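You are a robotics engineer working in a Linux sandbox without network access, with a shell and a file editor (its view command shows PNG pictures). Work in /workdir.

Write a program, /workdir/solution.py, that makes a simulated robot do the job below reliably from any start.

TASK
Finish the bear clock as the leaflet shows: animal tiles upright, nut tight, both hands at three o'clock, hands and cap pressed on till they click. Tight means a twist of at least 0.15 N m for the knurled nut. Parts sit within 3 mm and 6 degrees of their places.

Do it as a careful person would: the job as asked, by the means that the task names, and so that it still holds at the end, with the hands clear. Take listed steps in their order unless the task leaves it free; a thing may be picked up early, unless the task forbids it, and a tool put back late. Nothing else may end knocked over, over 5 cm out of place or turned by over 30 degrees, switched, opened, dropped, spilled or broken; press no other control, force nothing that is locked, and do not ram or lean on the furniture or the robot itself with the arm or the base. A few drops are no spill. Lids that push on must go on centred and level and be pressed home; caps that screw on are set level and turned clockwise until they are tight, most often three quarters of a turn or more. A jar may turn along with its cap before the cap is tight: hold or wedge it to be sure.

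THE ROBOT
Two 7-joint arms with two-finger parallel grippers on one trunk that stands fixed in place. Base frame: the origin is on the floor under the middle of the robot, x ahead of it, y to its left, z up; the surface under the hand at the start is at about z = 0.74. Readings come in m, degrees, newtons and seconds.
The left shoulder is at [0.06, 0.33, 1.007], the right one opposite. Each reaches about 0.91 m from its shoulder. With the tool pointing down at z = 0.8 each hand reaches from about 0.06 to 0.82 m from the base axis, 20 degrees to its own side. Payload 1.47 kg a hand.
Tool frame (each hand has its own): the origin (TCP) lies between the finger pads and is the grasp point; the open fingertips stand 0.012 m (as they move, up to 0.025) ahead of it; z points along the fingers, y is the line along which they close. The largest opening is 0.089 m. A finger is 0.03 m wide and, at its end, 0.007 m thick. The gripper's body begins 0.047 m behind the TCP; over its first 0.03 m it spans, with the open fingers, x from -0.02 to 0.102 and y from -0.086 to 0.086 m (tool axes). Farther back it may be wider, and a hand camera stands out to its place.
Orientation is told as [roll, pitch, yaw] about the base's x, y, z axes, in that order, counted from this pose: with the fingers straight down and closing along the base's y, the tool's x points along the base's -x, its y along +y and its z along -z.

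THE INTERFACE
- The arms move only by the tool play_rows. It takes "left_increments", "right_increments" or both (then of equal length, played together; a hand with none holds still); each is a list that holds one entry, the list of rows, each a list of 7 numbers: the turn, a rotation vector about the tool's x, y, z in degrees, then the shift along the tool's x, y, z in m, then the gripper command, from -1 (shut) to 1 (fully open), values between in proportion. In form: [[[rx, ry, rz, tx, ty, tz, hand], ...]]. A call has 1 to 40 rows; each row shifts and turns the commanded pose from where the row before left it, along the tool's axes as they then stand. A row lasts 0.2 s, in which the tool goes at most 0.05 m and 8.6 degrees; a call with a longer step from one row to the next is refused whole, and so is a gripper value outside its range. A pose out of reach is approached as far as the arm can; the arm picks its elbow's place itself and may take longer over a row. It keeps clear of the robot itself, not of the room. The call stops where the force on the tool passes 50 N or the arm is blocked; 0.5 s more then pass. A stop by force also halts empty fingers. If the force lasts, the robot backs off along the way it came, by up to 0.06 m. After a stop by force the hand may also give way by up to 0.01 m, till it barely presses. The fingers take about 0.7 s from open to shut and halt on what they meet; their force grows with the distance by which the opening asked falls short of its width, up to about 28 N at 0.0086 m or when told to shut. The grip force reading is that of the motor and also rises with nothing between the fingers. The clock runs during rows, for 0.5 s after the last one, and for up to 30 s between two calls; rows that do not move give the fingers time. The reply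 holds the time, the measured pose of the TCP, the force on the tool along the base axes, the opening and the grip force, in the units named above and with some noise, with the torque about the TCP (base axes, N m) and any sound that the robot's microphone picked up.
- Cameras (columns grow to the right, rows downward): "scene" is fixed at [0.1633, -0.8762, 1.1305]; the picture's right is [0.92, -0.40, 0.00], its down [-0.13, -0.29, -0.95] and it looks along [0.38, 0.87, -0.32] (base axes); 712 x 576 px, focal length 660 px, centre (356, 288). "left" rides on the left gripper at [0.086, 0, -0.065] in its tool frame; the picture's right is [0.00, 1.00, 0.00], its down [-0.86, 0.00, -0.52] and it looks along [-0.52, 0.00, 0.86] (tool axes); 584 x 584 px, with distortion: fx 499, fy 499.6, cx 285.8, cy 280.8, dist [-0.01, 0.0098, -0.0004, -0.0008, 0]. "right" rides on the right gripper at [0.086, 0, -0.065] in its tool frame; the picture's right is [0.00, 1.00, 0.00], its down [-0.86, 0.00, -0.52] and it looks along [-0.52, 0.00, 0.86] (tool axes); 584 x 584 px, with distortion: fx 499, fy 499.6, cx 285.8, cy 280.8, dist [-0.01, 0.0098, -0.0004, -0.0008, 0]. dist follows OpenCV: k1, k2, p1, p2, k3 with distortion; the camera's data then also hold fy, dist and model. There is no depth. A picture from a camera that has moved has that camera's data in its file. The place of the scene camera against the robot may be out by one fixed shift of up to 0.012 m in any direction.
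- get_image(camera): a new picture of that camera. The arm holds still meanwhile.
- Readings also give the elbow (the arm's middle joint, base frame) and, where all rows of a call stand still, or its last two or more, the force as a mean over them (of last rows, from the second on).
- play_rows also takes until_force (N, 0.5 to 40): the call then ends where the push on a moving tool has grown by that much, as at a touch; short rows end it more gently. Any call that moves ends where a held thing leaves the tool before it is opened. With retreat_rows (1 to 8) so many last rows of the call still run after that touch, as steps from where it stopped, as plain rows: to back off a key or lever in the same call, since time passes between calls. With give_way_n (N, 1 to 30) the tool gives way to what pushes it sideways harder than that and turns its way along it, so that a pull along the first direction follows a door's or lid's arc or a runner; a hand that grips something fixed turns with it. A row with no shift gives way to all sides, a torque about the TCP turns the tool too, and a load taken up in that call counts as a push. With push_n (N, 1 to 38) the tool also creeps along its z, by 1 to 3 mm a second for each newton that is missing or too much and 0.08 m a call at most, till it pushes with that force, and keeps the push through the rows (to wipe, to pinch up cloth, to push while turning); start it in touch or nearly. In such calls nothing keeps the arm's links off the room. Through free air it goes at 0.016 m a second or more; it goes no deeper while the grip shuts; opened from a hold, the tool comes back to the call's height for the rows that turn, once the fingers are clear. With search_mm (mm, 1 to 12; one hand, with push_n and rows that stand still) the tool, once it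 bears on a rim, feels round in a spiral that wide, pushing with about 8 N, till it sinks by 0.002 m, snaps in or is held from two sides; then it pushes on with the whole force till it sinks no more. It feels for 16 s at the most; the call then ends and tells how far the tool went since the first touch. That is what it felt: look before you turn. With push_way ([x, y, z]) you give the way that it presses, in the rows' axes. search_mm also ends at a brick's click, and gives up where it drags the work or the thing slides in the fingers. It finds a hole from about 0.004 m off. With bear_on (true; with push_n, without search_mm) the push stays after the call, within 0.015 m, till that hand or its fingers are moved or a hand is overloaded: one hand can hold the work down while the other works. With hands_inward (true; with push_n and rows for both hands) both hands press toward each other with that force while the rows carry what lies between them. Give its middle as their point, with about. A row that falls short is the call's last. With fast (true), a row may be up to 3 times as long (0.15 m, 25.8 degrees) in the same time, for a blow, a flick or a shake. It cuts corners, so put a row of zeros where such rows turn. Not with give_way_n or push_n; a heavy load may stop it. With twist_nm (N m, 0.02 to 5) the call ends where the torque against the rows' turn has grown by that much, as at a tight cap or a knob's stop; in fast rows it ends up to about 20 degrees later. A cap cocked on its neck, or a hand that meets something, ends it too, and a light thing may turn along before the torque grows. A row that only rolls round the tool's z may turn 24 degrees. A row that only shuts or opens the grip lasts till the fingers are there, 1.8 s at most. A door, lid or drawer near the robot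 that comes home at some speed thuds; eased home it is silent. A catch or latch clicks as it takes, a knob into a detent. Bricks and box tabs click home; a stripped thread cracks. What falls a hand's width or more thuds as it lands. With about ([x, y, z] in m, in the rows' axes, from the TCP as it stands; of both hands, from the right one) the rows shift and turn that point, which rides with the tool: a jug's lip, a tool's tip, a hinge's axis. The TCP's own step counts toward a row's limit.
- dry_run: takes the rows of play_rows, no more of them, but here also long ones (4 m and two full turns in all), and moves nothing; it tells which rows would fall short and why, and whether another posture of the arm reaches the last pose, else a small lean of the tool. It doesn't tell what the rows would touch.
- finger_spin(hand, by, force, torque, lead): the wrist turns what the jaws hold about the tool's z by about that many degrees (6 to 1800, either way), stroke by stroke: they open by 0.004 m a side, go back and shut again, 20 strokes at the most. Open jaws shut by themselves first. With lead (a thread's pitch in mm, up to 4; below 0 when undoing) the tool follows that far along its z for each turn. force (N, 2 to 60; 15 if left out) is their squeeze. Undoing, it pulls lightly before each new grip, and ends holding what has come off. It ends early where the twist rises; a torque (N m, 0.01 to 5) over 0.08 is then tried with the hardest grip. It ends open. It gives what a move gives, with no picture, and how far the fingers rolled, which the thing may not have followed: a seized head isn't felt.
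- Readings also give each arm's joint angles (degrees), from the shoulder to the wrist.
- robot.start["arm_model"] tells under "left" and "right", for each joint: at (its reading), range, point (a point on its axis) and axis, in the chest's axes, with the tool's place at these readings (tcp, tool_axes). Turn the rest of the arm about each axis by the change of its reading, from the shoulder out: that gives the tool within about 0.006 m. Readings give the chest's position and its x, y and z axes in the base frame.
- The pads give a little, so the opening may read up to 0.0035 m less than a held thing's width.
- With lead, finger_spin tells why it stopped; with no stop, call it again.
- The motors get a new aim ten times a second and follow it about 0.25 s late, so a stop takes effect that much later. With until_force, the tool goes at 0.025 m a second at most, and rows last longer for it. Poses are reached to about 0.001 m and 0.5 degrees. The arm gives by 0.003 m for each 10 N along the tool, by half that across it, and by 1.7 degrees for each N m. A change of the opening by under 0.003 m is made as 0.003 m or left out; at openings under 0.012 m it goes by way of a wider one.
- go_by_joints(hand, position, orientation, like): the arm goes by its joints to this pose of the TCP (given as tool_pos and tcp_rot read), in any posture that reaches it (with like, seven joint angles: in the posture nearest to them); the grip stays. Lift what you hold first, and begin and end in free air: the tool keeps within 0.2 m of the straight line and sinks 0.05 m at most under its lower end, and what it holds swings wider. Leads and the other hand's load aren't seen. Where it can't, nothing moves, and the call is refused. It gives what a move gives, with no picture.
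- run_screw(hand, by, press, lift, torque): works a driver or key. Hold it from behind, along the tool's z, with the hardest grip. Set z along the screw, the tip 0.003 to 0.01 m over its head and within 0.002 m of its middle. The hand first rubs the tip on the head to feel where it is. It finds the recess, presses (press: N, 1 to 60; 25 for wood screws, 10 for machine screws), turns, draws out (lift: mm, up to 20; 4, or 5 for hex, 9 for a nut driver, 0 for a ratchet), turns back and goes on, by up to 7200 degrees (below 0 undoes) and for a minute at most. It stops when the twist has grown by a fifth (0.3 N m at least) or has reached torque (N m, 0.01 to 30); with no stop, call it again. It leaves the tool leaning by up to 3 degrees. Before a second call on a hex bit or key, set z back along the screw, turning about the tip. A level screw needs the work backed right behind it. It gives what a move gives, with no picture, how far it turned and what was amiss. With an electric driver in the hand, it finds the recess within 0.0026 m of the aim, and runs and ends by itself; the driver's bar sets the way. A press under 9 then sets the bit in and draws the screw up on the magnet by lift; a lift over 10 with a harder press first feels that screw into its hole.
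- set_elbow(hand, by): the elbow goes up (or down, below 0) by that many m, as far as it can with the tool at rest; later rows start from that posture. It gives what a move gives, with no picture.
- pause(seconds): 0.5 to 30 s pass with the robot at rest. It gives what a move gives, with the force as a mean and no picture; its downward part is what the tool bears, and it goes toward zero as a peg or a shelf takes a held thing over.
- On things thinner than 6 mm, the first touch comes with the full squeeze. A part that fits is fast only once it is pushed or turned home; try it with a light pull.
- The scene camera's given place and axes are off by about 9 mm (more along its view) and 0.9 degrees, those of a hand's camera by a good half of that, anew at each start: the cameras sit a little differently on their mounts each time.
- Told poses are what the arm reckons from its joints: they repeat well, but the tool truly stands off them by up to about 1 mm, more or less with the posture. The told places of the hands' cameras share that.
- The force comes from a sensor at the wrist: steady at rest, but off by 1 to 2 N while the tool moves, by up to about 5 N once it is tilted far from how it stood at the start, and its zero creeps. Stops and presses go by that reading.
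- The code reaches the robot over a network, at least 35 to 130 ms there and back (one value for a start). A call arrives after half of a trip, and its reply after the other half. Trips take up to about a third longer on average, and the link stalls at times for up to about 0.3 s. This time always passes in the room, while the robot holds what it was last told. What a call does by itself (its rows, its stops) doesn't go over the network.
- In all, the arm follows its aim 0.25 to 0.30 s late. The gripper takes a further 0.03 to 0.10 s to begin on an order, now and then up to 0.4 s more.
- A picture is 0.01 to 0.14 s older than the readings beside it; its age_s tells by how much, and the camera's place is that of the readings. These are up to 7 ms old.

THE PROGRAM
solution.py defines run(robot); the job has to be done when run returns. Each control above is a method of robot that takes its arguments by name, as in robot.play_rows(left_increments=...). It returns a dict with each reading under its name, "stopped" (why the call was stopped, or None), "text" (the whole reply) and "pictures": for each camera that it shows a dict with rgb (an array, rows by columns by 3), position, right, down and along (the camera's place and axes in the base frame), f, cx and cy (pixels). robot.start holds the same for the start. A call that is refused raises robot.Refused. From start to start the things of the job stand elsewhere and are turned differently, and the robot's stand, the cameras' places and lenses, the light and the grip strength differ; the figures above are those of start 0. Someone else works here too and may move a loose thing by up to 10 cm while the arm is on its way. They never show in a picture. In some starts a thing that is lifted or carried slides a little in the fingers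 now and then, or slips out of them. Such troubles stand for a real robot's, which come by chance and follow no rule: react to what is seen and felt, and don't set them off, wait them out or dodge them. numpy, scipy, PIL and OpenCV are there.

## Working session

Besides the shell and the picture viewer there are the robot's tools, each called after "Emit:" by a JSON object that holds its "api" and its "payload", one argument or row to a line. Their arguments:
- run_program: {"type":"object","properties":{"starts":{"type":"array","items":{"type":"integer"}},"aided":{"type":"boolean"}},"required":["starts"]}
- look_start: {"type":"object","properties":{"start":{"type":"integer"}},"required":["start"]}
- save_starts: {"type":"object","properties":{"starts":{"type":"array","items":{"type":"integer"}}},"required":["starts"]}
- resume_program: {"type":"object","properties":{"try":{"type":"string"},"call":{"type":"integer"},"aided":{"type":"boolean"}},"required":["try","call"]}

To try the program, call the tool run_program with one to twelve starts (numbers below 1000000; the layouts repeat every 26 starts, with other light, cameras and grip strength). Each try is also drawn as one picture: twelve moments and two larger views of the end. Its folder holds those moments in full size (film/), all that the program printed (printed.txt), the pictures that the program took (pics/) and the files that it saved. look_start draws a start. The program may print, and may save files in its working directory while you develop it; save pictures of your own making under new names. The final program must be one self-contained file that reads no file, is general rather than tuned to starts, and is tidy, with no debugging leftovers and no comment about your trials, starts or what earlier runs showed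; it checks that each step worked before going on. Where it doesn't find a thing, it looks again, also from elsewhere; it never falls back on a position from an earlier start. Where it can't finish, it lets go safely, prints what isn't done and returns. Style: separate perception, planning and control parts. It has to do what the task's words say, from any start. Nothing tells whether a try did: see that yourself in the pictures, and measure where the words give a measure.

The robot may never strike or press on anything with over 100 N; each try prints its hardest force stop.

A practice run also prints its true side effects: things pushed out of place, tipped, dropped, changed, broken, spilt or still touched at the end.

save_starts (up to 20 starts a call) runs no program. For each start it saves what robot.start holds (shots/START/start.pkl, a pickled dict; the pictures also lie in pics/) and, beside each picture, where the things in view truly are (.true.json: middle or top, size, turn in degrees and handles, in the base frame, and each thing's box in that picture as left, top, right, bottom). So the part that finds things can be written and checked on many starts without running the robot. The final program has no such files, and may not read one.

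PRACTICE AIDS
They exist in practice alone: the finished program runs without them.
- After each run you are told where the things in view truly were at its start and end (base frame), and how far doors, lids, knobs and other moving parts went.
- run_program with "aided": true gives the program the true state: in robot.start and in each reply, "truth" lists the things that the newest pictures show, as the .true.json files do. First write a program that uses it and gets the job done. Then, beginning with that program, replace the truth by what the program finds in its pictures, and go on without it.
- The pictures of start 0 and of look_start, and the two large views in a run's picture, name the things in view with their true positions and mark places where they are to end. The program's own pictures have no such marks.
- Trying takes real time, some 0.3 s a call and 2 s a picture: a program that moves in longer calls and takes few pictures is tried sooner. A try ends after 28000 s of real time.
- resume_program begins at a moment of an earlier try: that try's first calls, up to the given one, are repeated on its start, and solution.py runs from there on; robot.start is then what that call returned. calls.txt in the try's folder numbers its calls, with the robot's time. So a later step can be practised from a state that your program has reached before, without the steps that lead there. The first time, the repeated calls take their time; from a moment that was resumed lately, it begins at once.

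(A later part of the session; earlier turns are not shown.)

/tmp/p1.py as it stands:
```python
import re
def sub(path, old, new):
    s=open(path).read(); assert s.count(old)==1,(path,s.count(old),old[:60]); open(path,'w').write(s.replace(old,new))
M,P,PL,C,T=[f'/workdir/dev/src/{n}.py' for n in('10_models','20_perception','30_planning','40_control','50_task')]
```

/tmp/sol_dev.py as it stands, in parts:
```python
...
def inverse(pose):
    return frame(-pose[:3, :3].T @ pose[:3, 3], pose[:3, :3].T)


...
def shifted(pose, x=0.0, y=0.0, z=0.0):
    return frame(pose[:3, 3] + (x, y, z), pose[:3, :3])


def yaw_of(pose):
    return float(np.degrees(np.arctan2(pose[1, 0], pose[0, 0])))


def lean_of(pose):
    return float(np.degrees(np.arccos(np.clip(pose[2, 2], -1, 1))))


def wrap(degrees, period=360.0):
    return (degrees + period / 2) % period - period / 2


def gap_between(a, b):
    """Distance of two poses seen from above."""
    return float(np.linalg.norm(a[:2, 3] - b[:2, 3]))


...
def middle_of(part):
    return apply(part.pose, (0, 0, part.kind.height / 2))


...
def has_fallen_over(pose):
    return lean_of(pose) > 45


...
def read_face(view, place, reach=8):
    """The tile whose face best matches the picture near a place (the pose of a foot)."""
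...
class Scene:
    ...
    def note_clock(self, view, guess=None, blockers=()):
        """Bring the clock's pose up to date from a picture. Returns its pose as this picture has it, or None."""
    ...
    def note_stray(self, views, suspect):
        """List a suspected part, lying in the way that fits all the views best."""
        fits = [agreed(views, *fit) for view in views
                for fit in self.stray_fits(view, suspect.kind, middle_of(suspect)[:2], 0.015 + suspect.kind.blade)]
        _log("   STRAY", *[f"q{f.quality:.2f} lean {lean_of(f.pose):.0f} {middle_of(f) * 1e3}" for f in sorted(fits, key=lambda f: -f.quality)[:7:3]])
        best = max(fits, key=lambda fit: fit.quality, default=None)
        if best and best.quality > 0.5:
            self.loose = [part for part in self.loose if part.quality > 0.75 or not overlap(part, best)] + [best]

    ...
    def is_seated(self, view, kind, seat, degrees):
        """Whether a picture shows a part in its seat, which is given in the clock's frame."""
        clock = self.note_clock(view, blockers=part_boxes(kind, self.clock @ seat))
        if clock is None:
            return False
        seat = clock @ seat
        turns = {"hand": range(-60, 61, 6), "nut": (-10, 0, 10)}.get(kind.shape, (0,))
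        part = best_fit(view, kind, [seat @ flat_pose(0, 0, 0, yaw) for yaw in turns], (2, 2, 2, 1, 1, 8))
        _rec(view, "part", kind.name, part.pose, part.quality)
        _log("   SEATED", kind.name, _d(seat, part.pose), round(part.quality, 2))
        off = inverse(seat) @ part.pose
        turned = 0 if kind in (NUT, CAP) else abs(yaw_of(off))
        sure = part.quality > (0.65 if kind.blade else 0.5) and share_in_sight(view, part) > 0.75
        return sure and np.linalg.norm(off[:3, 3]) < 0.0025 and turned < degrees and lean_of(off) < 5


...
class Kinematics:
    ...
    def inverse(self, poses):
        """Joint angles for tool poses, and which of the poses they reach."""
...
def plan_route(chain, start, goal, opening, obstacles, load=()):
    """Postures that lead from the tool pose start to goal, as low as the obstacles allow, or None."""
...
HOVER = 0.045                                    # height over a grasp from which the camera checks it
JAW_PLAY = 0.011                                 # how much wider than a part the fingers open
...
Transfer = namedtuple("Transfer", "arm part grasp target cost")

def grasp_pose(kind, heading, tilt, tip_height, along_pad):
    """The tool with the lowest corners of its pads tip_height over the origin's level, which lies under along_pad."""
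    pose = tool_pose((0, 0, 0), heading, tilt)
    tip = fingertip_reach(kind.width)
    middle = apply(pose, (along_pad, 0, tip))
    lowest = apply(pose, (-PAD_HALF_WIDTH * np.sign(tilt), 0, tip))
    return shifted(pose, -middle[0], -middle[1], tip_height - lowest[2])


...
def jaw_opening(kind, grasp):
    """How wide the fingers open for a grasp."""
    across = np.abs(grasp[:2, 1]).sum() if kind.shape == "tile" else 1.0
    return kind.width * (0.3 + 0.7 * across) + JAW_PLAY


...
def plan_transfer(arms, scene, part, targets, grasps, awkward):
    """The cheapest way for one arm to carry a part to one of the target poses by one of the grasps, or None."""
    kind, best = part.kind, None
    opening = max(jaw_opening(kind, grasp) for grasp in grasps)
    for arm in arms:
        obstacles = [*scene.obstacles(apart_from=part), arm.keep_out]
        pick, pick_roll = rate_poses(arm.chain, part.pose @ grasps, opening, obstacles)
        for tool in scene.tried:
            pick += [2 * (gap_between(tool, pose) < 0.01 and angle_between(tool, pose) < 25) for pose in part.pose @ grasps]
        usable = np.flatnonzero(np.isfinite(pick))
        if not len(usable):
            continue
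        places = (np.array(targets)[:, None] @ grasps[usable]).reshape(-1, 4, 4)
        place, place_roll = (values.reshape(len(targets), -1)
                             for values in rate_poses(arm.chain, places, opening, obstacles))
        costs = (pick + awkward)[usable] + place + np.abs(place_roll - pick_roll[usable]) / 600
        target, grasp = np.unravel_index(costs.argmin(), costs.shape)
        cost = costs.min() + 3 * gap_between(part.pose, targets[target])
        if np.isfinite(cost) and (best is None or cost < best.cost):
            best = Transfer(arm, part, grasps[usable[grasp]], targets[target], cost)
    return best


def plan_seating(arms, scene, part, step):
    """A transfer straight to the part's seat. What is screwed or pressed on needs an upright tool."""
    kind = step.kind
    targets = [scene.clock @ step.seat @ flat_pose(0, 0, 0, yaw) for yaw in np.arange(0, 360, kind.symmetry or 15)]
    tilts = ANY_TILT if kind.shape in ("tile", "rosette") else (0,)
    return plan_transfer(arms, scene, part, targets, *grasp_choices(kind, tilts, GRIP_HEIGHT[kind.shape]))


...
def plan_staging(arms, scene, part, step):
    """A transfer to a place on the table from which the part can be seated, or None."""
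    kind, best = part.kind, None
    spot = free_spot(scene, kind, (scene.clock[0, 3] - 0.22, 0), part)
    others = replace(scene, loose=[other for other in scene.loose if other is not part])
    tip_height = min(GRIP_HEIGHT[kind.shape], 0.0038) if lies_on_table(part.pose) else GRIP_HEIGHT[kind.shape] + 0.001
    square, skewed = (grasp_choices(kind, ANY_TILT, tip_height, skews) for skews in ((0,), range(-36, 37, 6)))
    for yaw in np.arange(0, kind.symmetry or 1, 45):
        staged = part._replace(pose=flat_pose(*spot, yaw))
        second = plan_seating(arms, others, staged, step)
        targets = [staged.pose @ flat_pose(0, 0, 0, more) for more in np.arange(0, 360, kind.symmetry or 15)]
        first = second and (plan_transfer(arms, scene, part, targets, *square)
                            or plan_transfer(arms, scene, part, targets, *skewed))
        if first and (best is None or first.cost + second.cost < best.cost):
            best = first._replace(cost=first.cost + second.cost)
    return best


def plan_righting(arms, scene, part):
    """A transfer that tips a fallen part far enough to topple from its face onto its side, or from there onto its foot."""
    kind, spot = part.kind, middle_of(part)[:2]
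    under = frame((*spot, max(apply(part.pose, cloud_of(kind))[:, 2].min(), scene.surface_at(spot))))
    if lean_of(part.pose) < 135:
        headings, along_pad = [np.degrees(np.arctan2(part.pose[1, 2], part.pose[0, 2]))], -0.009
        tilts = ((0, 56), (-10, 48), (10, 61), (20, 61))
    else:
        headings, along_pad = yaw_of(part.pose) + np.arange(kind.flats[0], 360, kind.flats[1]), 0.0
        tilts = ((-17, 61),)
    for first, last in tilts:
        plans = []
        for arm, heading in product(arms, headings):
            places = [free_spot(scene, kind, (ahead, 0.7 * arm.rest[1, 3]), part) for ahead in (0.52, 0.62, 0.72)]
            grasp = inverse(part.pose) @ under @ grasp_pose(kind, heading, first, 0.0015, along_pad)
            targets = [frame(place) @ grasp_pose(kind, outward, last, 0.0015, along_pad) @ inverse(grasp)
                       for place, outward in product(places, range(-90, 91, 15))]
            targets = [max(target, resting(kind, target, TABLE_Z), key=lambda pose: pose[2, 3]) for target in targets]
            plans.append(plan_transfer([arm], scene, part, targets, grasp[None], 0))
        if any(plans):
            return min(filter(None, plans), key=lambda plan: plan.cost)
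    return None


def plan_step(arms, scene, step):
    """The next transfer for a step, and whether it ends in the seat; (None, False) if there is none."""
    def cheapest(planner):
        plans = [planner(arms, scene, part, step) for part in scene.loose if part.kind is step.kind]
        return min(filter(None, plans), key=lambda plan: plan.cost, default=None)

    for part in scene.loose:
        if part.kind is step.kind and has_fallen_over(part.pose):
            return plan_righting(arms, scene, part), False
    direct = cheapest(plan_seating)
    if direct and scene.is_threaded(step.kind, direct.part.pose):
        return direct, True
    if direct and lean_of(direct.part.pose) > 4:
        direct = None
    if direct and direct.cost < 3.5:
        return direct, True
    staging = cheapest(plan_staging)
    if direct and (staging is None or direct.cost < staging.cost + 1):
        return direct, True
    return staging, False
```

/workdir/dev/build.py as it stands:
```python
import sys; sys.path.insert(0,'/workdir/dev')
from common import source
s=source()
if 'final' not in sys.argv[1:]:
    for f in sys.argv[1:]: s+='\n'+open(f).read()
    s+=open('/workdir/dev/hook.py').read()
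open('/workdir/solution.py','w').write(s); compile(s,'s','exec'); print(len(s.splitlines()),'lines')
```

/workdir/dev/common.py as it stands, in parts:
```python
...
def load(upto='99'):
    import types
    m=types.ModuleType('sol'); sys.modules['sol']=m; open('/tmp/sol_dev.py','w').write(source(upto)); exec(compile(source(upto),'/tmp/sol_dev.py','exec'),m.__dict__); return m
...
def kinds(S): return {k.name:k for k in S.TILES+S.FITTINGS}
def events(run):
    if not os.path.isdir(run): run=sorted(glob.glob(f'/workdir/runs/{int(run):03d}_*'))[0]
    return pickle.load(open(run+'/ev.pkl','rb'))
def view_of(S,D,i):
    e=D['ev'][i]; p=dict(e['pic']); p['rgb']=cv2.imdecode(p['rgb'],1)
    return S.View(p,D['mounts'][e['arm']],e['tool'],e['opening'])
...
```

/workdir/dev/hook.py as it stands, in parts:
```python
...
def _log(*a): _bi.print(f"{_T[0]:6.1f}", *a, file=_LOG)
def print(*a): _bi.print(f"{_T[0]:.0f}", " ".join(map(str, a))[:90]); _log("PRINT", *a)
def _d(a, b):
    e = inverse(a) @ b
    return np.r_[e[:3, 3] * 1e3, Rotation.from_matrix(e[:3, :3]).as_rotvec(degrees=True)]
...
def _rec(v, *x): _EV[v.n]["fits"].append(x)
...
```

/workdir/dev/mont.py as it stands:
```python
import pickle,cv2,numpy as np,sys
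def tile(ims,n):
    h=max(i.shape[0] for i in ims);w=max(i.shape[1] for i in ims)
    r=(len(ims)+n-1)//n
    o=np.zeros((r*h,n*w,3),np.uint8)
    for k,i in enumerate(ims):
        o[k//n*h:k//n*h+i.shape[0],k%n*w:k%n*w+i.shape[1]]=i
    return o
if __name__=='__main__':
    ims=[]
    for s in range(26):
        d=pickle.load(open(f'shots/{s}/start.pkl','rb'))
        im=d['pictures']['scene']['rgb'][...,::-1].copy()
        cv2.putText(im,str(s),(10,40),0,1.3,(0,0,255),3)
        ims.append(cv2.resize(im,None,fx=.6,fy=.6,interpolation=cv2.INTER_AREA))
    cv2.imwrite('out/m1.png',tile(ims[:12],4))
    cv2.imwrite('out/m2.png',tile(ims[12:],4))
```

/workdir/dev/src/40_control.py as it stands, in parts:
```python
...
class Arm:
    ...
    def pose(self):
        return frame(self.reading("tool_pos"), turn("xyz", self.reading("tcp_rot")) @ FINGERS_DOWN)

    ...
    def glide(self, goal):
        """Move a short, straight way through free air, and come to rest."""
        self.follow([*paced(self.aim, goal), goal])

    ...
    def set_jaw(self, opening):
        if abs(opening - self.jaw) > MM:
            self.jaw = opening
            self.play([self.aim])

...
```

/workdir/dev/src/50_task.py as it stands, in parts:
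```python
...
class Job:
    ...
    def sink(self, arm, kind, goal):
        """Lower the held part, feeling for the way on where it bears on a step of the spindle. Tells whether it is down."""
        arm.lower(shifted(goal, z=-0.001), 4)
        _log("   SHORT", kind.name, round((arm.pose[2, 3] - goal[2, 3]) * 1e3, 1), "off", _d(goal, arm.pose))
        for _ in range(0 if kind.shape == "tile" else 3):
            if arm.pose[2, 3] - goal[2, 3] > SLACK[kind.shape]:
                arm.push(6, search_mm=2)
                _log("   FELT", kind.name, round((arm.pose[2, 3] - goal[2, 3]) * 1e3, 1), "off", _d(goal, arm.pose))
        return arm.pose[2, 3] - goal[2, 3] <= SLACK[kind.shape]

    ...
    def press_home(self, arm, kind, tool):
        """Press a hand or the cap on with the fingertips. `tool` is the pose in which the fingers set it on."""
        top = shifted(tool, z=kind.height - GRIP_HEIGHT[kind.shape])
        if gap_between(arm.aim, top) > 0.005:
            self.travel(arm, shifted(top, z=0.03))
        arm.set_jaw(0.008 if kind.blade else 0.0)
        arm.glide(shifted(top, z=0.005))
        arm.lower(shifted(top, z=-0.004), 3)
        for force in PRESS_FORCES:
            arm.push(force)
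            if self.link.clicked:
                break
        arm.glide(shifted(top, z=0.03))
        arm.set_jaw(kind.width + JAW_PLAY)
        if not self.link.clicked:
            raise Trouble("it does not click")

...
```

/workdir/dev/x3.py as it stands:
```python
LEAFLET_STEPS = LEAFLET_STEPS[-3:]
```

```bash
cd /workdir; sed -n 1,40p dev/t27.py | cut -c1-260; sed -n 72,86p runs/023_start63/log.txt | cut -c1-170
```

```text
from common import *
S=load('30'); SC=pickle.load(open('out/scenes.pkl','rb'))
class A: pass
def setup(s):
    d=SC[s]; arms=[]
    for h in('left','right'):
        a=A(); a.name=h; a.chain=S.Kinematics(d['model'][h],S.frame(d['chest'][0],np.array(d['chest'][1]).T)); a.keep_out=S.rest_space(-1 if h=='left' else 1); a.rest=S.rest_pose(1 if h=='left' else -1); arms.append(a)
    L=d['leaflet'] if s not in(14,17) else d['clock']@S.flat_pose(.185,.07,-.03,0)
    return arms,S.Scene(d['clock'],d['clock'][:2,3],L,[S.Sighting(getattr(S,n),p,1) for n,p in d['parts']])
def routes(plan,sc,z=.02):
    kind=plan.part.kind; ld=S.load_points(kind,S.inverse(plan.grasp)); ob=[*sc.obstacles(plan.part),plan.arm.keep_out]; ch=plan.arm.chain
    a,b=plan.part.pose@plan.grasp,S.shifted(plan.target@plan.grasp,z=z)
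    t=''
    if S.plan_route(ch,plan.arm.rest,S.shifted(a,z=S.HOVER),.04,ob) is None: t+='NOAPPROACH '
    if S.plan_carry(ch,a,b,kind.width,ob,ld) is None:
        t+='joints ' if S.plan_route(ch,S.shifted(a,z=.06),b,kind.width,ob,ld) else 'NOCARRY '
    if S.plan_route(ch,S.shifted(b,z=S.HOVER-z),plan.arm.rest,.089,ob) is None: t+='NOBACK '
    return t
if __name__=='__main__':
  rng=np.random.default_rng(int(sys.argv[1])); from collections import Counter; cnt=Counter()
  for n in range(int(sys.argv[2])):
    s=rng.integers(26); arms,sc=setup(s)
    k=rng.integers(len(sc.loose)); part=sc.loose[k]
    if part.kind.shape in('hand','rosette'): continue
    order=[st.kind for st in S.LEAFLET_STEPS]
    sc.loose=[p for p in sc.loose if order.index(p.kind)>=order.index(part.kind) and p is not part]
    pitch=rng.choice([90,90,180])
    for _ in range(50):
        xy=part.pose[:2,3]+(sc.clock[:2,3]-part.pose[:2,3])*rng.uniform(0,.8)+rng.normal(0,.015,2)
        pose=S.resting(part.kind,S.flat_pose(*xy,0,rng.uniform(0,360))@S.frame(rotation=S.turn('y',pitch)@S.turn('z',part.kind.flats[0])),float(sc.surface_at(xy)))
        if S.distance_to(sc.obstacles()[1:],S.apply(pose,S.cloud_of(part.kind))+(0,0,.001)).min()>0: break
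    part=part._replace(pose=pose); sc.loose.append(part)
    t=time.time(); plan=S.plan_righting(arms,sc,part)
    r='NOPLAN' if plan is None else routes(plan,sc) or 'ok'
    cnt[r,int(pitch)]+=1
    if r not in('ok','joints '): print(s,part.kind.name,pitch,xy-sc.middle,round(np.degrees(np.arctan2(pose[1,2],pose[0,2]))),r,plan and (plan.arm.name,plan.target[:2,3],round(plan.cost,1)),'room %.3f'%S.distance_to(sc.obstacles(part)[1:],pose[None,:3,3])[0],f
  print(cnt)
  84.5    clock [ 0.16 -0.21 -0.36 -0.11 -0.02 -0.  ]
  84.5    SEATED short hand [ 0.53  0.13  0.65 -0.11 -0.04 -0.42] 0.85
  85.9 #49 r play_r 1  [583.9  57.8 866.3] F [-0.2, 0.2, 0.0] Mz -0.01 w 0.0084 J [ 20  44  25  73 -18  67 -21]  
  87.0 #50 r play_r 2  [584.5  57.5 831.9] F [0.0, 0.3, -0.2] Mz 0.01 w 0.0084 J [ 20  47  24  75 -19  63 -20]  
  88.6 #51 r play_r 5 {'until_force': 3} [584.7  57.6 827.7] F [-0.3, 0.0, 0.6] Mz -0.01 w 0.0084 J [ 20  47  24  75 -19  62 -20]  stopped in row 5 (right hand): TOUCHong
  90.3 #52 r play_r 5 {'push_n': 18} [585.2  57.8 827.2] F [-8.8, -7.5, 19.2] Mz 0.02 w 0.0088 J [ 20  47  24  75 -19  62 -20]  
  91.2 #53 r play_r 1  [585.1  58.  827.7] F [-0.6, 0.3, 1.6] Mz 0.0 w 0.008 J [ 20  47  24  75 -19  62 -20]  
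  93.5 #54 r play_r 5 {'push_n': 26} [585.   58.7 826.4] F [-10.1, -7.6, 24.6] Mz 0.02 w 0.0052 J [ 20  47  24  75 -20  62 -20] {'heard': 'snap'} 
  94.3 #55 r play_r 1  [584.4  58.8 826.4] F [1.3, 3.1, -1.3] Mz -0.01 w 0.004 J [ 20  47  24  75 -19  62 -20]  
  95.5 #56 r play_r 2  [584.7  58.1 860. ] F [-0.2, 0.1, 0.4] Mz -0.01 w 0.008 J [ 20  45  24  74 -18  66 -21]  stopped in row 2 (right hand): the held thing left the too
  96.6 #57 r play_r 2  [584.7  58.2 857.7] F [-0.2, 0.1, 0.2] Mz 0.0 w 0.008 J [ 20  45  24  74 -18  66 -21]  
  97.9 #58 r play_r 1  [584.7  58.2 857.8] F [-0.2, 0.1, 0.3] Mz 0.0 w 0.0272 J [ 20  45  24  74 -18  66 -21]  
  97.9 #59 picture 17 right pose-aim [ 0.27  0.23  0.06  0.    0.08 -0.  ]
  97.9    clock [-2.87 -2.79 -0.04 -0.11 -0.04  0.73]
  97.9    SEATED short hand [ 0.61 -0.36 -0.66 -0.17 -0.12 -0.25] 0.86
```

```bash
cd /workdir; cp -r dev/src dev/src_bak5; cat > /tmp/e1.py <<'EOF'
exec(open('/tmp/p1.py').read())
sub(T,'''        arm.set_jaw(0.008 if kind.blade else 0.0)
''','''        arm.set_jaw(2 * kind.hole + 0.004 if kind.hole else 0.0)         # the spindle stays free between the fingertips
''')
sub(T,'''        arm.glide(shifted(top, z=0.03))
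        arm.set_jaw(kind.width + JAW_PLAY)
        if not self.link.clicked:''','''        arm.set_jaw(kind.width + JAW_PLAY)
        arm.glide(shifted(top, z=0.03))
        if not self.link.clicked:''')
EOF
python /tmp/e1.py; python dev/build.py dev/x3.py
```

```text
1975 lines
```

Emit:
{"api": "run_program", "payload": {
  "starts": [63,42,46,48]
}}

```text
start 63: the program ran to its end; ended at 162 s after 99 calls; force stops 0; side effects: none; picture: runs/024_start63/film.png
truly, at the start (base frame, m): cow hour tile middle [0.471, 0.229, 0.747], turned -100.0 degrees; flower tile middle [0.521, -0.174, 0.747], turned 103.0 degrees; flower tile middle [0.437, 0.307, 0.747], turned 100.0 degrees; hen hour tile middle [0.527, -0.259, 0.747], turned -179.0 degrees; flower tile middle [0.634, 0.238, 0.747], turned -95.0 degrees; piglet hour tile middle [0.557, -0.12, 0.747], turned -56.0 degrees; flower tile middle [0.616, 0.378, 0.747], turned 71.0 degrees; flower tile middle [0.633, -0.179, 0.747], turned 13.0 degrees; panda hour tile middle [0.687, 0.26, 0.747], turned -8.0 degrees; flower tile middle [0.64, -0.128, 0.747], turned -109.0 degrees; flower tile middle [0.609, 0.302, 0.747], turned -63.0 degrees; flower tile middle [0.724, -0.202, 0.747], turned -98.0 degrees; rosette middle [0.544, 0.383, 0.744], turned 5.0 degrees; knurled nut middle [0.552, 0.506, 0.746], turned -102.0 degrees; short clock hand middle [0.528, -0.366, 0.745], turned 151.0 degrees; long clock hand middle [0.706, -0.306, 0.745], turned -103.0 degrees
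truly, at the end (base frame, m): cow hour tile middle [0.471, 0.229, 0.747], turned -100.0 degrees; flower tile middle [0.521, -0.174, 0.747], turned 103.0 degrees; flower tile middle [0.437, 0.307, 0.747], turned 100.0 degrees; hen hour tile middle [0.527, -0.259, 0.747], turned -179.0 degrees; flower tile middle [0.634, 0.238, 0.747], turned -95.0 degrees; piglet hour tile middle [0.557, -0.12, 0.747], turned -56.0 degrees; flower tile middle [0.616, 0.378, 0.747], turned 71.0 degrees; flower tile middle [0.633, -0.179, 0.747], turned 13.0 degrees; panda hour tile middle [0.687, 0.26, 0.747], turned -8.0 degrees; flower tile middle [0.64, -0.128, 0.747], turned -109.0 degrees; flower tile middle [0.609, 0.302, 0.747], turned -63.0 degrees; flower tile middle [0.724, -0.202, 0.747], turned -98.0 degrees; rosette middle [0.544, 0.383, 0.744], turned 5.0 degrees; knurled nut middle [0.552, 0.506, 0.746], turned -102.0 degrees; short clock hand middle [0.583, 0.037, 0.797], turned -90.0 degrees; long clock hand middle [0.616, 0.059, 0.808], turned -89.0 degrees
162 The clock is finished.
sim time 161.6 calls 99

start 42: the program ran to its end; ended at 186 s after 118 calls; force stops 0; side effects: none; picture: runs/024_start42/film.png
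truly, at the start (base frame, m): cow hour tile middle [0.41, 0.136, 0.747], turned -144.0 degrees; flower tile middle [0.346, -0.056, 0.747], turned -129.0 degrees; flower tile middle [0.517, 0.39, 0.747], turned -166.0 degrees; hen hour tile middle [0.485, -0.132, 0.747], turned -32.0 degrees; flower tile middle [0.484, 0.249, 0.747], turned 28.0 degrees; piglet hour tile middle [0.635, -0.21, 0.747], turned 180.0 degrees; flower tile middle [0.584, 0.275, 0.747], turned -80.0 degrees; flower tile middle [0.582, -0.149, 0.747], turned 30.0 degrees; panda hour tile middle [0.641, 0.295, 0.747], turned -126.0 degrees; flower tile middle [0.687, -0.153, 0.747], turned 89.0 degrees; flower tile middle [0.73, 0.225, 0.747], turned 92.0 degrees; flower tile middle [0.789, -0.199, 0.747], turned -71.0 degrees; rosette middle [0.407, 0.29, 0.744], turned 85.0 degrees; knurled nut middle [0.631, 0.465, 0.746], turned -120.0 degrees; long clock hand middle [0.719, -0.275, 0.745], turned 76.0 degrees; centre cap middle [0.783, 0.423, 0.746], turned -82.0 degrees
truly, at the end (base frame, m): cow hour tile middle [0.41, 0.136, 0.747], turned -144.0 degrees; flower tile middle [0.346, -0.056, 0.747], turned -129.0 degrees; flower tile middle [0.517, 0.39, 0.747], turned -166.0 degrees; hen hour tile middle [0.485, -0.132, 0.747], turned -32.0 degrees; flower tile middle [0.484, 0.249, 0.747], turned 28.0 degrees; piglet hour tile middle [0.635, -0.21, 0.747], turned 180.0 degrees; flower tile middle [0.584, 0.275, 0.747], turned -80.0 degrees; flower tile middle [0.582, -0.149, 0.747], turned 30.0 degrees; panda hour tile middle [0.641, 0.295, 0.747], turned -126.0 degrees; flower tile middle [0.687, -0.153, 0.747], turned 89.0 degrees; flower tile middle [0.73, 0.225, 0.747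], turned 92.0 degrees; flower tile middle [0.789, -0.199, 0.747], turned -71.0 degrees; rosette middle [0.407, 0.29, 0.744], turned 85.0 degrees; knurled nut middle [0.631, 0.465, 0.746], turned -120.0 degrees; short clock hand middle [0.583, 0.037, 0.797], turned -90.0 degrees; long clock hand middle [0.616, 0.058, 0.808], turned -90.0 degrees
141 cap: it no longer lies as it did
151 cap: it no longer lies as it did
186 The clock is finished.
sim time 186.2 calls 118

start 46: the program ran to its end; ended at 150 s after 99 calls; force stops 0; side effects: none; picture: runs/024_start46/film.png
truly, at the start (base frame, m): cow hour tile middle [0.425, 0.11, 0.747], turned 0.0 degrees; flower tile middle [0.501, -0.223, 0.747], turned 76.0 degrees; flower tile middle [0.661, 0.247, 0.747], turned 128.0 degrees; hen hour tile middle [0.468, -0.317, 0.747], turned 84.0 degrees; flower tile middle [0.705, 0.134, 0.747], turned -106.0 degrees; piglet hour tile middle [0.561, -0.285, 0.747], turned -90.0 degrees; flower tile middle [0.681, 0.189, 0.747], turned 94.0 degrees; flower tile middle [0.589, -0.223, 0.747], turned -71.0 degrees; panda hour tile middle [0.746, 0.206, 0.747], turned 160.0 degrees; flower tile middle [0.69, -0.244, 0.747], turned 40.0 degrees; flower tile middle [0.827, 0.225, 0.747], turned 63.0 degrees; flower tile middle [0.682, -0.322, 0.747], turned 19.0 degrees; rosette middle [0.571, 0.252, 0.744], turned -7.0 degrees; knurled nut middle [0.538, 0.324, 0.746], turned 60.0 degrees; short clock hand middle [0.521, -0.386, 0.745], turned -7.0 degrees; long clock hand middle [0.65, -0.372, 0.745], turned -85.0 degrees
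truly, at the end (base frame, m): cow hour tile middle [0.425, 0.11, 0.747], turned 0.0 degrees; flower tile middle [0.501, -0.223, 0.747], turned 76.0 degrees; hen hour tile middle [0.468, -0.317, 0.747], turned 84.0 degrees; flower tile middle [0.705, 0.134, 0.747], turned -106.0 degrees; piglet hour tile middle [0.561, -0.285, 0.747], turned -90.0 degrees; flower tile middle [0.681, 0.189, 0.747], turned 94.0 degrees; flower tile middle [0.589, -0.223, 0.747], turned -71.0 degrees; panda hour tile middle [0.746, 0.206, 0.747], turned 160.0 degrees; flower tile middle [0.69, -0.244, 0.747], turned 40.0 degrees; flower tile middle [0.827, 0.225, 0.747], turned 63.0 degrees; flower tile middle [0.682, -0.322, 0.747], turned 19.0 degrees; rosette middle [0.571, 0.252, 0.744], turned -7.0 degrees; short clock hand middle [0.633, -0.063, 0.797], turned -90.0 degrees; long clock hand middle [0.666, -0.042, 0.808], turned -91.0 degrees; centre cap middle [0.633, -0.042, 0.819], turned 74.0 degrees
150 The clock is finished.
sim time 150.1 calls 99

start 48: the program ran to its end; ended at 190 s after 119 calls; force stops 0; side effects: none; picture: runs/024_start48/film.png
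truly, at the start (base frame, m): cow hour tile middle [0.489, 0.168, 0.747], turned -111.0 degrees; flower tile middle [0.464, -0.123, 0.747], turned 129.0 degrees; flower tile middle [0.561, 0.207, 0.747], turned 166.0 degrees; hen hour tile middle [0.583, -0.165, 0.747], turned 71.0 degrees; flower tile middle [0.702, 0.176, 0.747], turned -104.0 degrees; piglet hour tile middle [0.616, -0.223, 0.747], turned -93.0 degrees; flower tile middle [0.566, 0.268, 0.747], turned 126.0 degrees; flower tile middle [0.673, -0.22, 0.747], turned -118.0 degrees; panda hour tile middle [0.769, 0.21, 0.747], turned 45.0 degrees; flower tile middle [0.785, -0.173, 0.747], turned 22.0 degrees; flower tile middle [0.656, 0.279, 0.747], turned 126.0 degrees; flower tile middle [0.785, -0.289, 0.747], turned 169.0 degrees; rosette middle [0.708, 0.392, 0.744], turned -45.0 degrees; knurled nut middle [0.627, 0.373, 0.746], turned 79.0 degrees; short clock hand middle [0.435, -0.259, 0.745], turned 67.0 degrees; long clock hand middle [0.665, -0.392, 0.745], turned 152.0 degrees
truly, at the end (base frame, m): cow hour tile middle [0.489, 0.168, 0.747], turned -111.0 degrees; flower tile middle [0.464, -0.123, 0.747], turned 129.0 degrees; flower tile middle [0.561, 0.207, 0.747], turned 166.0 degrees; hen hour tile middle [0.583, -0.165, 0.747], turned 71.0 degrees; flower tile middle [0.702, 0.176, 0.747], turned -104.0 degrees; piglet hour tile middle [0.616, -0.223, 0.747], turned -93.0 degrees; flower tile middle [0.566, 0.268, 0.747], turned 126.0 degrees; flower tile middle [0.673, -0.22, 0.747], turned -118.0 degrees; flower tile middle [0.785, -0.173, 0.747], turned 22.0 degrees; flower tile middle [0.785, -0.289, 0.747], turned 169.0 degrees; short clock hand middle [0.683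, -0.013, 0.797], turned -90.0 degrees; long clock hand middle [0.716, 0.009, 0.808], turned -89.0 degrees; centre cap middle [0.683, 0.008, 0.819], turned 15.0 degrees
190 The clock is finished.
sim time 190.0 calls 119
```

```bash
cd /workdir; for s in 63 42 46 48; do echo == $s; sed -n '/PLAN short/,$p' runs/024_start$s/log.txt | grep "push_n': [123]\|SEATED\|clock \[" | cut -c1-105 | sed 's/play_r//' | grep -A3 push_n | grep -v "^--"| head -9; done; sed -n '/PLAN cap/,$p' runs/024_start42/log.txt | grep -v "^ *[0-9.]* #.*\(go_by\|play_r\)" | cut -c1-230 | head -30
```

```text
== 63
  91.2 #52 r  5 {'push_n': 18} [584.6  58.7 827.4] F [-7.2, -7.4, 18.9] Mz 0.01 w 0.0104 J [ 22  48
  93.8 #54 r  5 {'push_n': 26} [584.5  58.5 826.2] F [-10.4, -9.8, 25.5] Mz 0.04 w 0.0108 J [ 22  4
  96.9    clock [-0.01 -0.01 -0.15 -0.11 -0.06  0.  ]
  96.9    SEATED short hand [ 0.51 -0.27 -0.52 -0.12 -0.09 -0.54] 0.82
 112.8    clock [-0.06  0.17 -0.14 -0.16 -0.07  0.01]
 125.1 #75 r  5 {'push_n': 18} [584.4  57.7 837.1] F [-8.0, -5.6, 17.3] Mz -0.02 w 0.0092 J [32 44 
 128.4    clock [ 0.25 -0.24 -0.29 -0.18 -0.04 -0.01]
 128.4    SEATED long hand [ 0.24 -0.01  0.5  -0.22 -0.36  0.91] 0.87
 146.5    clock [-0.14  2.03 -0.1  -0.05 -0.07  0.19]
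== 42
  88.1 #51 r  5 {'push_n': 18} [583.3  59.8 828. ] F [-5.5, -3.3, 17.3] Mz 0.0 w 0.0108 J [ 41  44 
  90.5 #53 r  5 {'push_n': 26} [583.5  59.6 826.5] F [-8.2, -5.3, 24.7] Mz 0.0 w 0.0115 J [ 41  44 
  93.5    clock [-0.12 -0.11  0.05  0.01 -0.02  0.01]
  93.5    SEATED short hand [-0.82 -0.31 -0.98  0.04  0.58 -0.13] 0.84
 110.4    clock [ 0.06 -0.2   0.05  0.08 -0.01 -0.02]
 130.3 #78 r  5 {'push_n': 18} [583.9  60.4 837.6] F [-4.6, -2.6, 16.6] Mz -0.01 w 0.0085 J [  37  
 133.3    clock [ 0.12 -0.71  0.06  0.06 -0.   -0.01]
 133.3    SEATED long hand [ 0.18 -0.04 -0.03 -0.04 -0.03  0.03] 0.81
 147.1    clock [ 0.77  0.02  0.09  0.01  0.   -0.14]
== 46
  88.0 #52 r  5 {'push_n': 18} [633.4 -40.6 827.1] F [-6.9, -3.3, 17.8] Mz 0.01 w 0.0112 J [32 42 -
  90.3 #54 r  5 {'push_n': 26} [633.5 -40.4 825.9] F [-10.3, -5.2, 25.1] Mz 0.0 w 0.0119 J [32 42 -
  93.3    clock [ 0.07 -0.15 -0.36 -0.14  0.15  0.  ]
  93.3    SEATED short hand [-1.   -0.26 -1.2  -0.04  0.46 -0.3 ] 0.83
 107.4    clock [ 0.31 -0.09  0.02 -0.16  0.03 -0.01]
 118.9 #75 r  5 {'push_n': 18} [633.4 -41.7 836.4] F [-8.6, -3.6, 17.2] Mz 0.0 w 0.0088 J [24 42  3
 121.8    clock [-0.07 -0.15 -0.38 -0.17  0.05 -0.01]
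 121.8    SEATED long hand [ 0.16  0.01  0.2  -0.13 -0.4  -0.97] 0.77
 137.8    clock [ 0.82  1.08  0.15  0.01 -0.1   0.34]
== 48
  88.8 #51 r  5 {'push_n': 18} [684.6   8.2 827.5] F [-6.6, -3.2, 17.5] Mz 0.01 w 0.0113 J [ 34  63
  91.3 #53 r  5 {'push_n': 26} [684.8   8.3 826.6] F [-10.1, -5.1, 24.8] Mz 0.01 w 0.012 J [ 34  63
  94.5    clock [ 0.09  0.11 -0.25 -0.05 -0.03 -0.01]
  94.5    SEATED short hand [-0.72 -0.22 -0.64  0.02  0.59 -0.57] 0.86
 107.1    clock [ 0.27 -0.08 -0.23 -0.07  0.01  0.03]
 119.3 #73 r  5 {'push_n': 18} [683.6   8.8 837.9] F [-6.6, -3.3, 17.1] Mz 0.01 w 0.0079 J [ 20  64
 121.8 #75 r  5 {'push_n': 26} [683.7   8.7 837.3] F [-10.2, -5.2, 24.8] Mz 0.0 w 0.0084 J [ 20  64
 124.9    clock [-0.31  0.   -0.13 -0.06 -0.   -0.02]
 124.9    SEATED long hand [ 0.17  0.02  0.4  -0.09 -0.34  0.68] 0.88
 133.3 PLAN cap False ('left', array([783.13, 423.56]), 'tilt', 10, 'cost', np.float64(2.61)) 0.3s
 141.2 #86 picture 23 left pose-aim [ 0.58  0.33  0.52 -0.11 -0.1   0.07]
 141.2    parts 0.5s ['cap 743.5 371.1 3 q0.97']
 141.2 PRINT cap: it no longer lies as it did
 147.1 #91 picture 24 left pose-aim [-0.43 -0.08  0.59  0.16 -0.   -0.22]
 147.1    clock [ 0.77  0.02  0.09  0.01  0.   -0.14]
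 147.1 PLAN cap True ('left', array([743.47, 371.13]), 'tilt', 0, 'cost', np.float64(1.06)) 0.0s
 151.4 #94 picture 25 left pose-aim [-0.2  -0.09  0.4   0.1   0.1  -0.17]
 151.4    parts 0.5s ['cap 725.2 347.7 -1 q0.97']
 151.4 PRINT cap: it no longer lies as it did
 158.5 #99 picture 26 left pose-aim [-0.66  0.52 -0.29 -0.05  0.2   0.2 ]
 158.5    clock [-0.38  0.24 -0.07  0.01  0.01 -0.  ]
 158.5 PLAN cap True ('left', array([725.19, 347.74]), 'tilt', 0, 'cost', np.float64(0.97)) 0.0s
 162.9 #102 picture 27 left pose-aim [-0.04  0.41  0.8   0.2   0.1  -0.11]
 162.9    parts 0.6s ['cap 725.2 347.9 -1 q0.92']
 172.3 #107 picture 28 left pose-aim [ 0.35 -0.12 -0.05 -0.08 -0.16  0.02]
 172.3    held cap [-0.13 -1.14  0.07 -0.12 -0.02  0.01] q1.00 0.0s
 172.3    clock [ 0.11  0.13 -0.23 -0.04 -0.02 -0.02]
 175.1    SHORT cap 0.6 off [-0.27  0.27 -0.63 -0.19 -0.02 -0.  ]
 179.7 #114 picture 29 left pose-aim [ 0.  0.  0. -0. -0. -0.]
 179.7    clock [-0.13 -0.13 -0.28 -0.01 -0.   -0.  ]
 179.7    SEATED cap [-0.13  0.3   0.71  0.07  0.05 -0.43] 0.93
 184.1 #117 picture 30 left pose-aim [ 0.27  0.09 -0.25 -0.1  -0.1   0.01]
 184.1    clock [ 0.21  0.1  -0.38  0.01  0.01  0.02]
 186.2 PRINT The clock is finished.
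```

```bash
cd /workdir; cat > /tmp/e2.py <<'EOF'
exec(open('/tmp/p1.py').read())
sub(P,'''        _log("   STRAY", *[f"q{f.quality:.2f} lean {lean_of(f.pose):.0f} {middle_of(f) * 1e3}" for f in sorted(fits, key=lambda f: -f.quality)[:7:3]])
''','')
sub(P,'''        _rec(view, "part", kind.name, part.pose, part.quality)
        _log("   SEATED", kind.name, _d(seat, part.pose), round(part.quality, 2))
''','')
sub(T,'''        _log("   SHORT", kind.name, round((arm.pose[2, 3] - goal[2, 3]) * 1e3, 1), "off", _d(goal, arm.pose))
''','')
sub(T,'''                _log("   FELT", kind.name, round((arm.pose[2, 3] - goal[2, 3]) * 1e3, 1), "off", _d(goal, arm.pose))
''','')
sub(PL,'''        cost = costs.min() + 3 * gap_between(part.pose, targets[target])
        if np.isfinite(cost) and (best is None or cost < best.cost):
            best = Transfer(arm, part, grasps[usable[grasp]], targets[target], cost)
    return best
''','''        cost, grasp = costs.min() + 3 * gap_between(part.pose, targets[target]), grasps[usable[grasp]]
        if np.isfinite(cost):
            way_there = plan_route(arm.chain, arm.rest, shifted(part.pose @ grasp, z=HOVER), opening, obstacles)
            plans.append(Transfer(arm, part, grasp, targets[target], cost if way_there else cost + 5))
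    return cheapest(plans)
''')
sub(PL,'''    kind, best = part.kind, None
    opening = max(jaw_opening(kind, grasp) for grasp in grasps)
''','''    plans = []
    opening = max(jaw_opening(part.kind, grasp) for grasp in grasps)
''')
sub(PL,'''def grasp_pose(kind,''','''def cheapest(plans):
    return min(filter(None, plans), key=lambda plan: plan.cost, default=None)


def grasp_pose(kind,''')
sub(PL,'''    kind, best = part.kind, None
    spot = free_spot''','''    kind, plans = part.kind, []
    spot = free_spot''')
sub(PL,'''        if first and (best is None or first.cost + second.cost < best.cost):
            best = first._replace(cost=first.cost + second.cost)
    return best
''','''        if first:
            plans.append(first._replace(cost=first.cost + second.cost))
    return cheapest(plans)
''')
sub(PL,'''            return min(filter(None, plans), key=lambda plan: plan.cost)
''','''            return cheapest(plans)
''')
sub(PL,'''    def cheapest(planner):
        plans = [planner(arms, scene, part, step) for part in scene.loose if part.kind is step.kind]
        return min(filter(None, plans), key=lambda plan: plan.cost, default=None)

    for part in scene.loose:
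        if part.kind is step.kind and has_fallen_over(part.pose):
            return plan_righting(arms, scene, part), False
    direct = cheapest(plan_seating)
''','''    parts = [part for part in scene.loose if part.kind is step.kind]
    for part in parts:
        if has_fallen_over(part.pose):
            return plan_righting(arms, scene, part), False
    direct = cheapest(plan_seating(arms, scene, part, step) for part in parts)
''')
sub(PL,'''    staging = cheapest(plan_staging)
''','''    staging = cheapest(plan_staging(arms, scene, part, step) for part in parts)
''')
EOF
python /tmp/e2.py
cat > dev/t33.py <<'EOF'
from common import *
S=load('30'); K=kinds(S)
for run in sorted(glob.glob('runs/022_*')):
    D=events(run); i=len(D['ev'])-1; v=view_of(S,D,i); e=D['ev'][i]
    sc=S.Scene(e['clock'],e['clock'][:2,3],e['leaflet'],[],list(S.LEAFLET_STEPS))
    t=time.time(); r=[int(sc.is_seated(v,st.kind,st.seat,5)) for st in S.LEAFLET_STEPS]
    print(run,r,f'{time.time()-t:.1f}s')
EOF
OMP_NUM_THREADS=1 python dev/t33.py; (OMP_NUM_THREADS=1 timeout 500 python dev/t28.py 5 250 2>&1 | cut -c1-200 | tail -30)
```

```text
runs/022_start52 [1, 0, 1, 1, 1, 1, 1, 0, 1, 1, 1, 1, 1, 1, 0, 1, 1] 1.5s
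runs/022_start53 [1, 1, 1, 1, 1, 1, 1, 0, 1, 1, 1, 1, 1, 1, 0, 1, 1] 1.5s
runs/022_start54 [1, 1, 1, 1, 1, 1, 0, 1, 1, 1, 1, 1, 1, 1, 1, 1, 1] 1.4s
runs/022_start55 [1, 1, 1, 1, 1, 1, 1, 0, 0, 0, 1, 0, 1, 1, 1, 0, 1] 1.5s
runs/022_start56 [1, 1, 1, 1, 1, 1, 1, 1, 1, 1, 1, 1, 1, 1, 0, 1, 1] 1.4s
runs/022_start57 [1, 0, 1, 1, 1, 1, 0, 1, 1, 1, 0, 1, 1, 1, 1, 1, 1] 1.4s
runs/022_start58 [1, 1, 1, 1, 1, 1, 1, 0, 1, 1, 1, 1, 1, 1, 0, 1, 1] 1.4s
runs/022_start59 [1, 1, 1, 1, 1, 1, 0, 0, 1, 1, 0, 1, 1, 1, 0, 1, 1] 1.4s
runs/022_start60 [1, 1, 1, 1, 1, 1, 1, 0, 1, 1, 1, 1, 1, 1, 0, 1, 1] 1.4s
runs/022_start61 [1, 1, 1, 1, 1, 1, 0, 0, 1, 1, 0, 1, 1, 1, 0, 1, 1] 1.3s
runs/022_start62 [1, 1, 1, 1, 1, 1, 1, 1, 1, 1, 1, 0, 1, 1, 1, 1, 1] 1.4s
runs/022_start63 [1, 0, 1, 1, 1, 1, 0, 1, 1, 1, 1, 1, 1, 1, 0, 1, 1] 1.4s
12 move rosette [0.94 0.38] [0.31 0.31] z 0.74 NOPLAN None room 0.077 0.4s
0 slip long hand [ 0.64 -0.14] [ 0.   -0.15] z 0.74 NOPLAN None room 0.011 5.8s
Counter({('ok', 'slip'): 125, ('ok', 'move'): 117, ('joints ', 'move'): 3, ('NOPLAN', 'move'): 1, ('NOPLAN', 'slip'): 1})
```

```bash
cd /workdir; cat > dev/t33.py <<'EOF'
from common import *
S=load('30'); K=kinds(S)
for run in sorted(glob.glob('runs/022_*'))+sorted(glob.glob('runs/019_*')):
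    D=events(run); i=len(D['ev'])-1; v=view_of(S,D,i); e=D['ev'][i]
    sc=S.Scene(e['clock'],e['clock'][:2,3],e['leaflet'],[],list(S.LEAFLET_STEPS))
    t=time.time(); sc.note_clock(v); r=[]; q=[]
    for st in S.LEAFLET_STEPS:
        if st.kind.shape!='tile': continue
        f=S.read_face(v,sc.clock@st.seat); off=S.inverse(sc.clock@st.seat)@f.pose
        ok=f.kind is st.kind and f.quality>0.6 and np.linalg.norm(off[:2,3])<0.004 and abs(S.wrap(S.yaw_of(off),f.kind.symmetry))<15
        q.append(f.quality)
        if not ok: r.append((st.kind.name,f.kind.name,round(f.quality,2),off[:2,3]*1e3))
    print(run,round(min(q),2),r,f'{time.time()-t:.1f}s')
EOF
OMP_NUM_THREADS=1 python dev/t33.py | cut -c1-250
```

```text
runs/022_start52 0.9 [] 0.1s
runs/022_start53 0.88 [] 0.1s
runs/022_start54 0.84 [] 0.1s
runs/022_start55 0.88 [] 0.1s
runs/022_start56 0.87 [] 0.1s
runs/022_start57 0.84 [] 0.1s
runs/022_start58 0.88 [] 0.1s
runs/022_start59 0.85 [] 0.1s
runs/022_start60 0.83 [] 0.1s
runs/022_start61 0.83 [] 0.1s
runs/022_start62 0.87 [] 0.1s
runs/022_start63 0.86 [] 0.1s
runs/019_start39 0.87 [] 0.1s
runs/019_start40 0.88 [] 0.1s
runs/019_start41 0.85 [] 0.1s
runs/019_start42 0.84 [] 0.1s
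runs/019_start43 0.85 [] 0.1s
runs/019_start44 0.9 [] 0.1s
runs/019_start45 0.85 [] 0.1s
runs/019_start46 0.89 [] 0.1s
runs/019_start47 0.88 [] 0.1s
runs/019_start48 0.85 [] 0.1s
runs/019_start49 0.81 [] 0.1s
runs/019_start50 0.88 [] 0.1s
```

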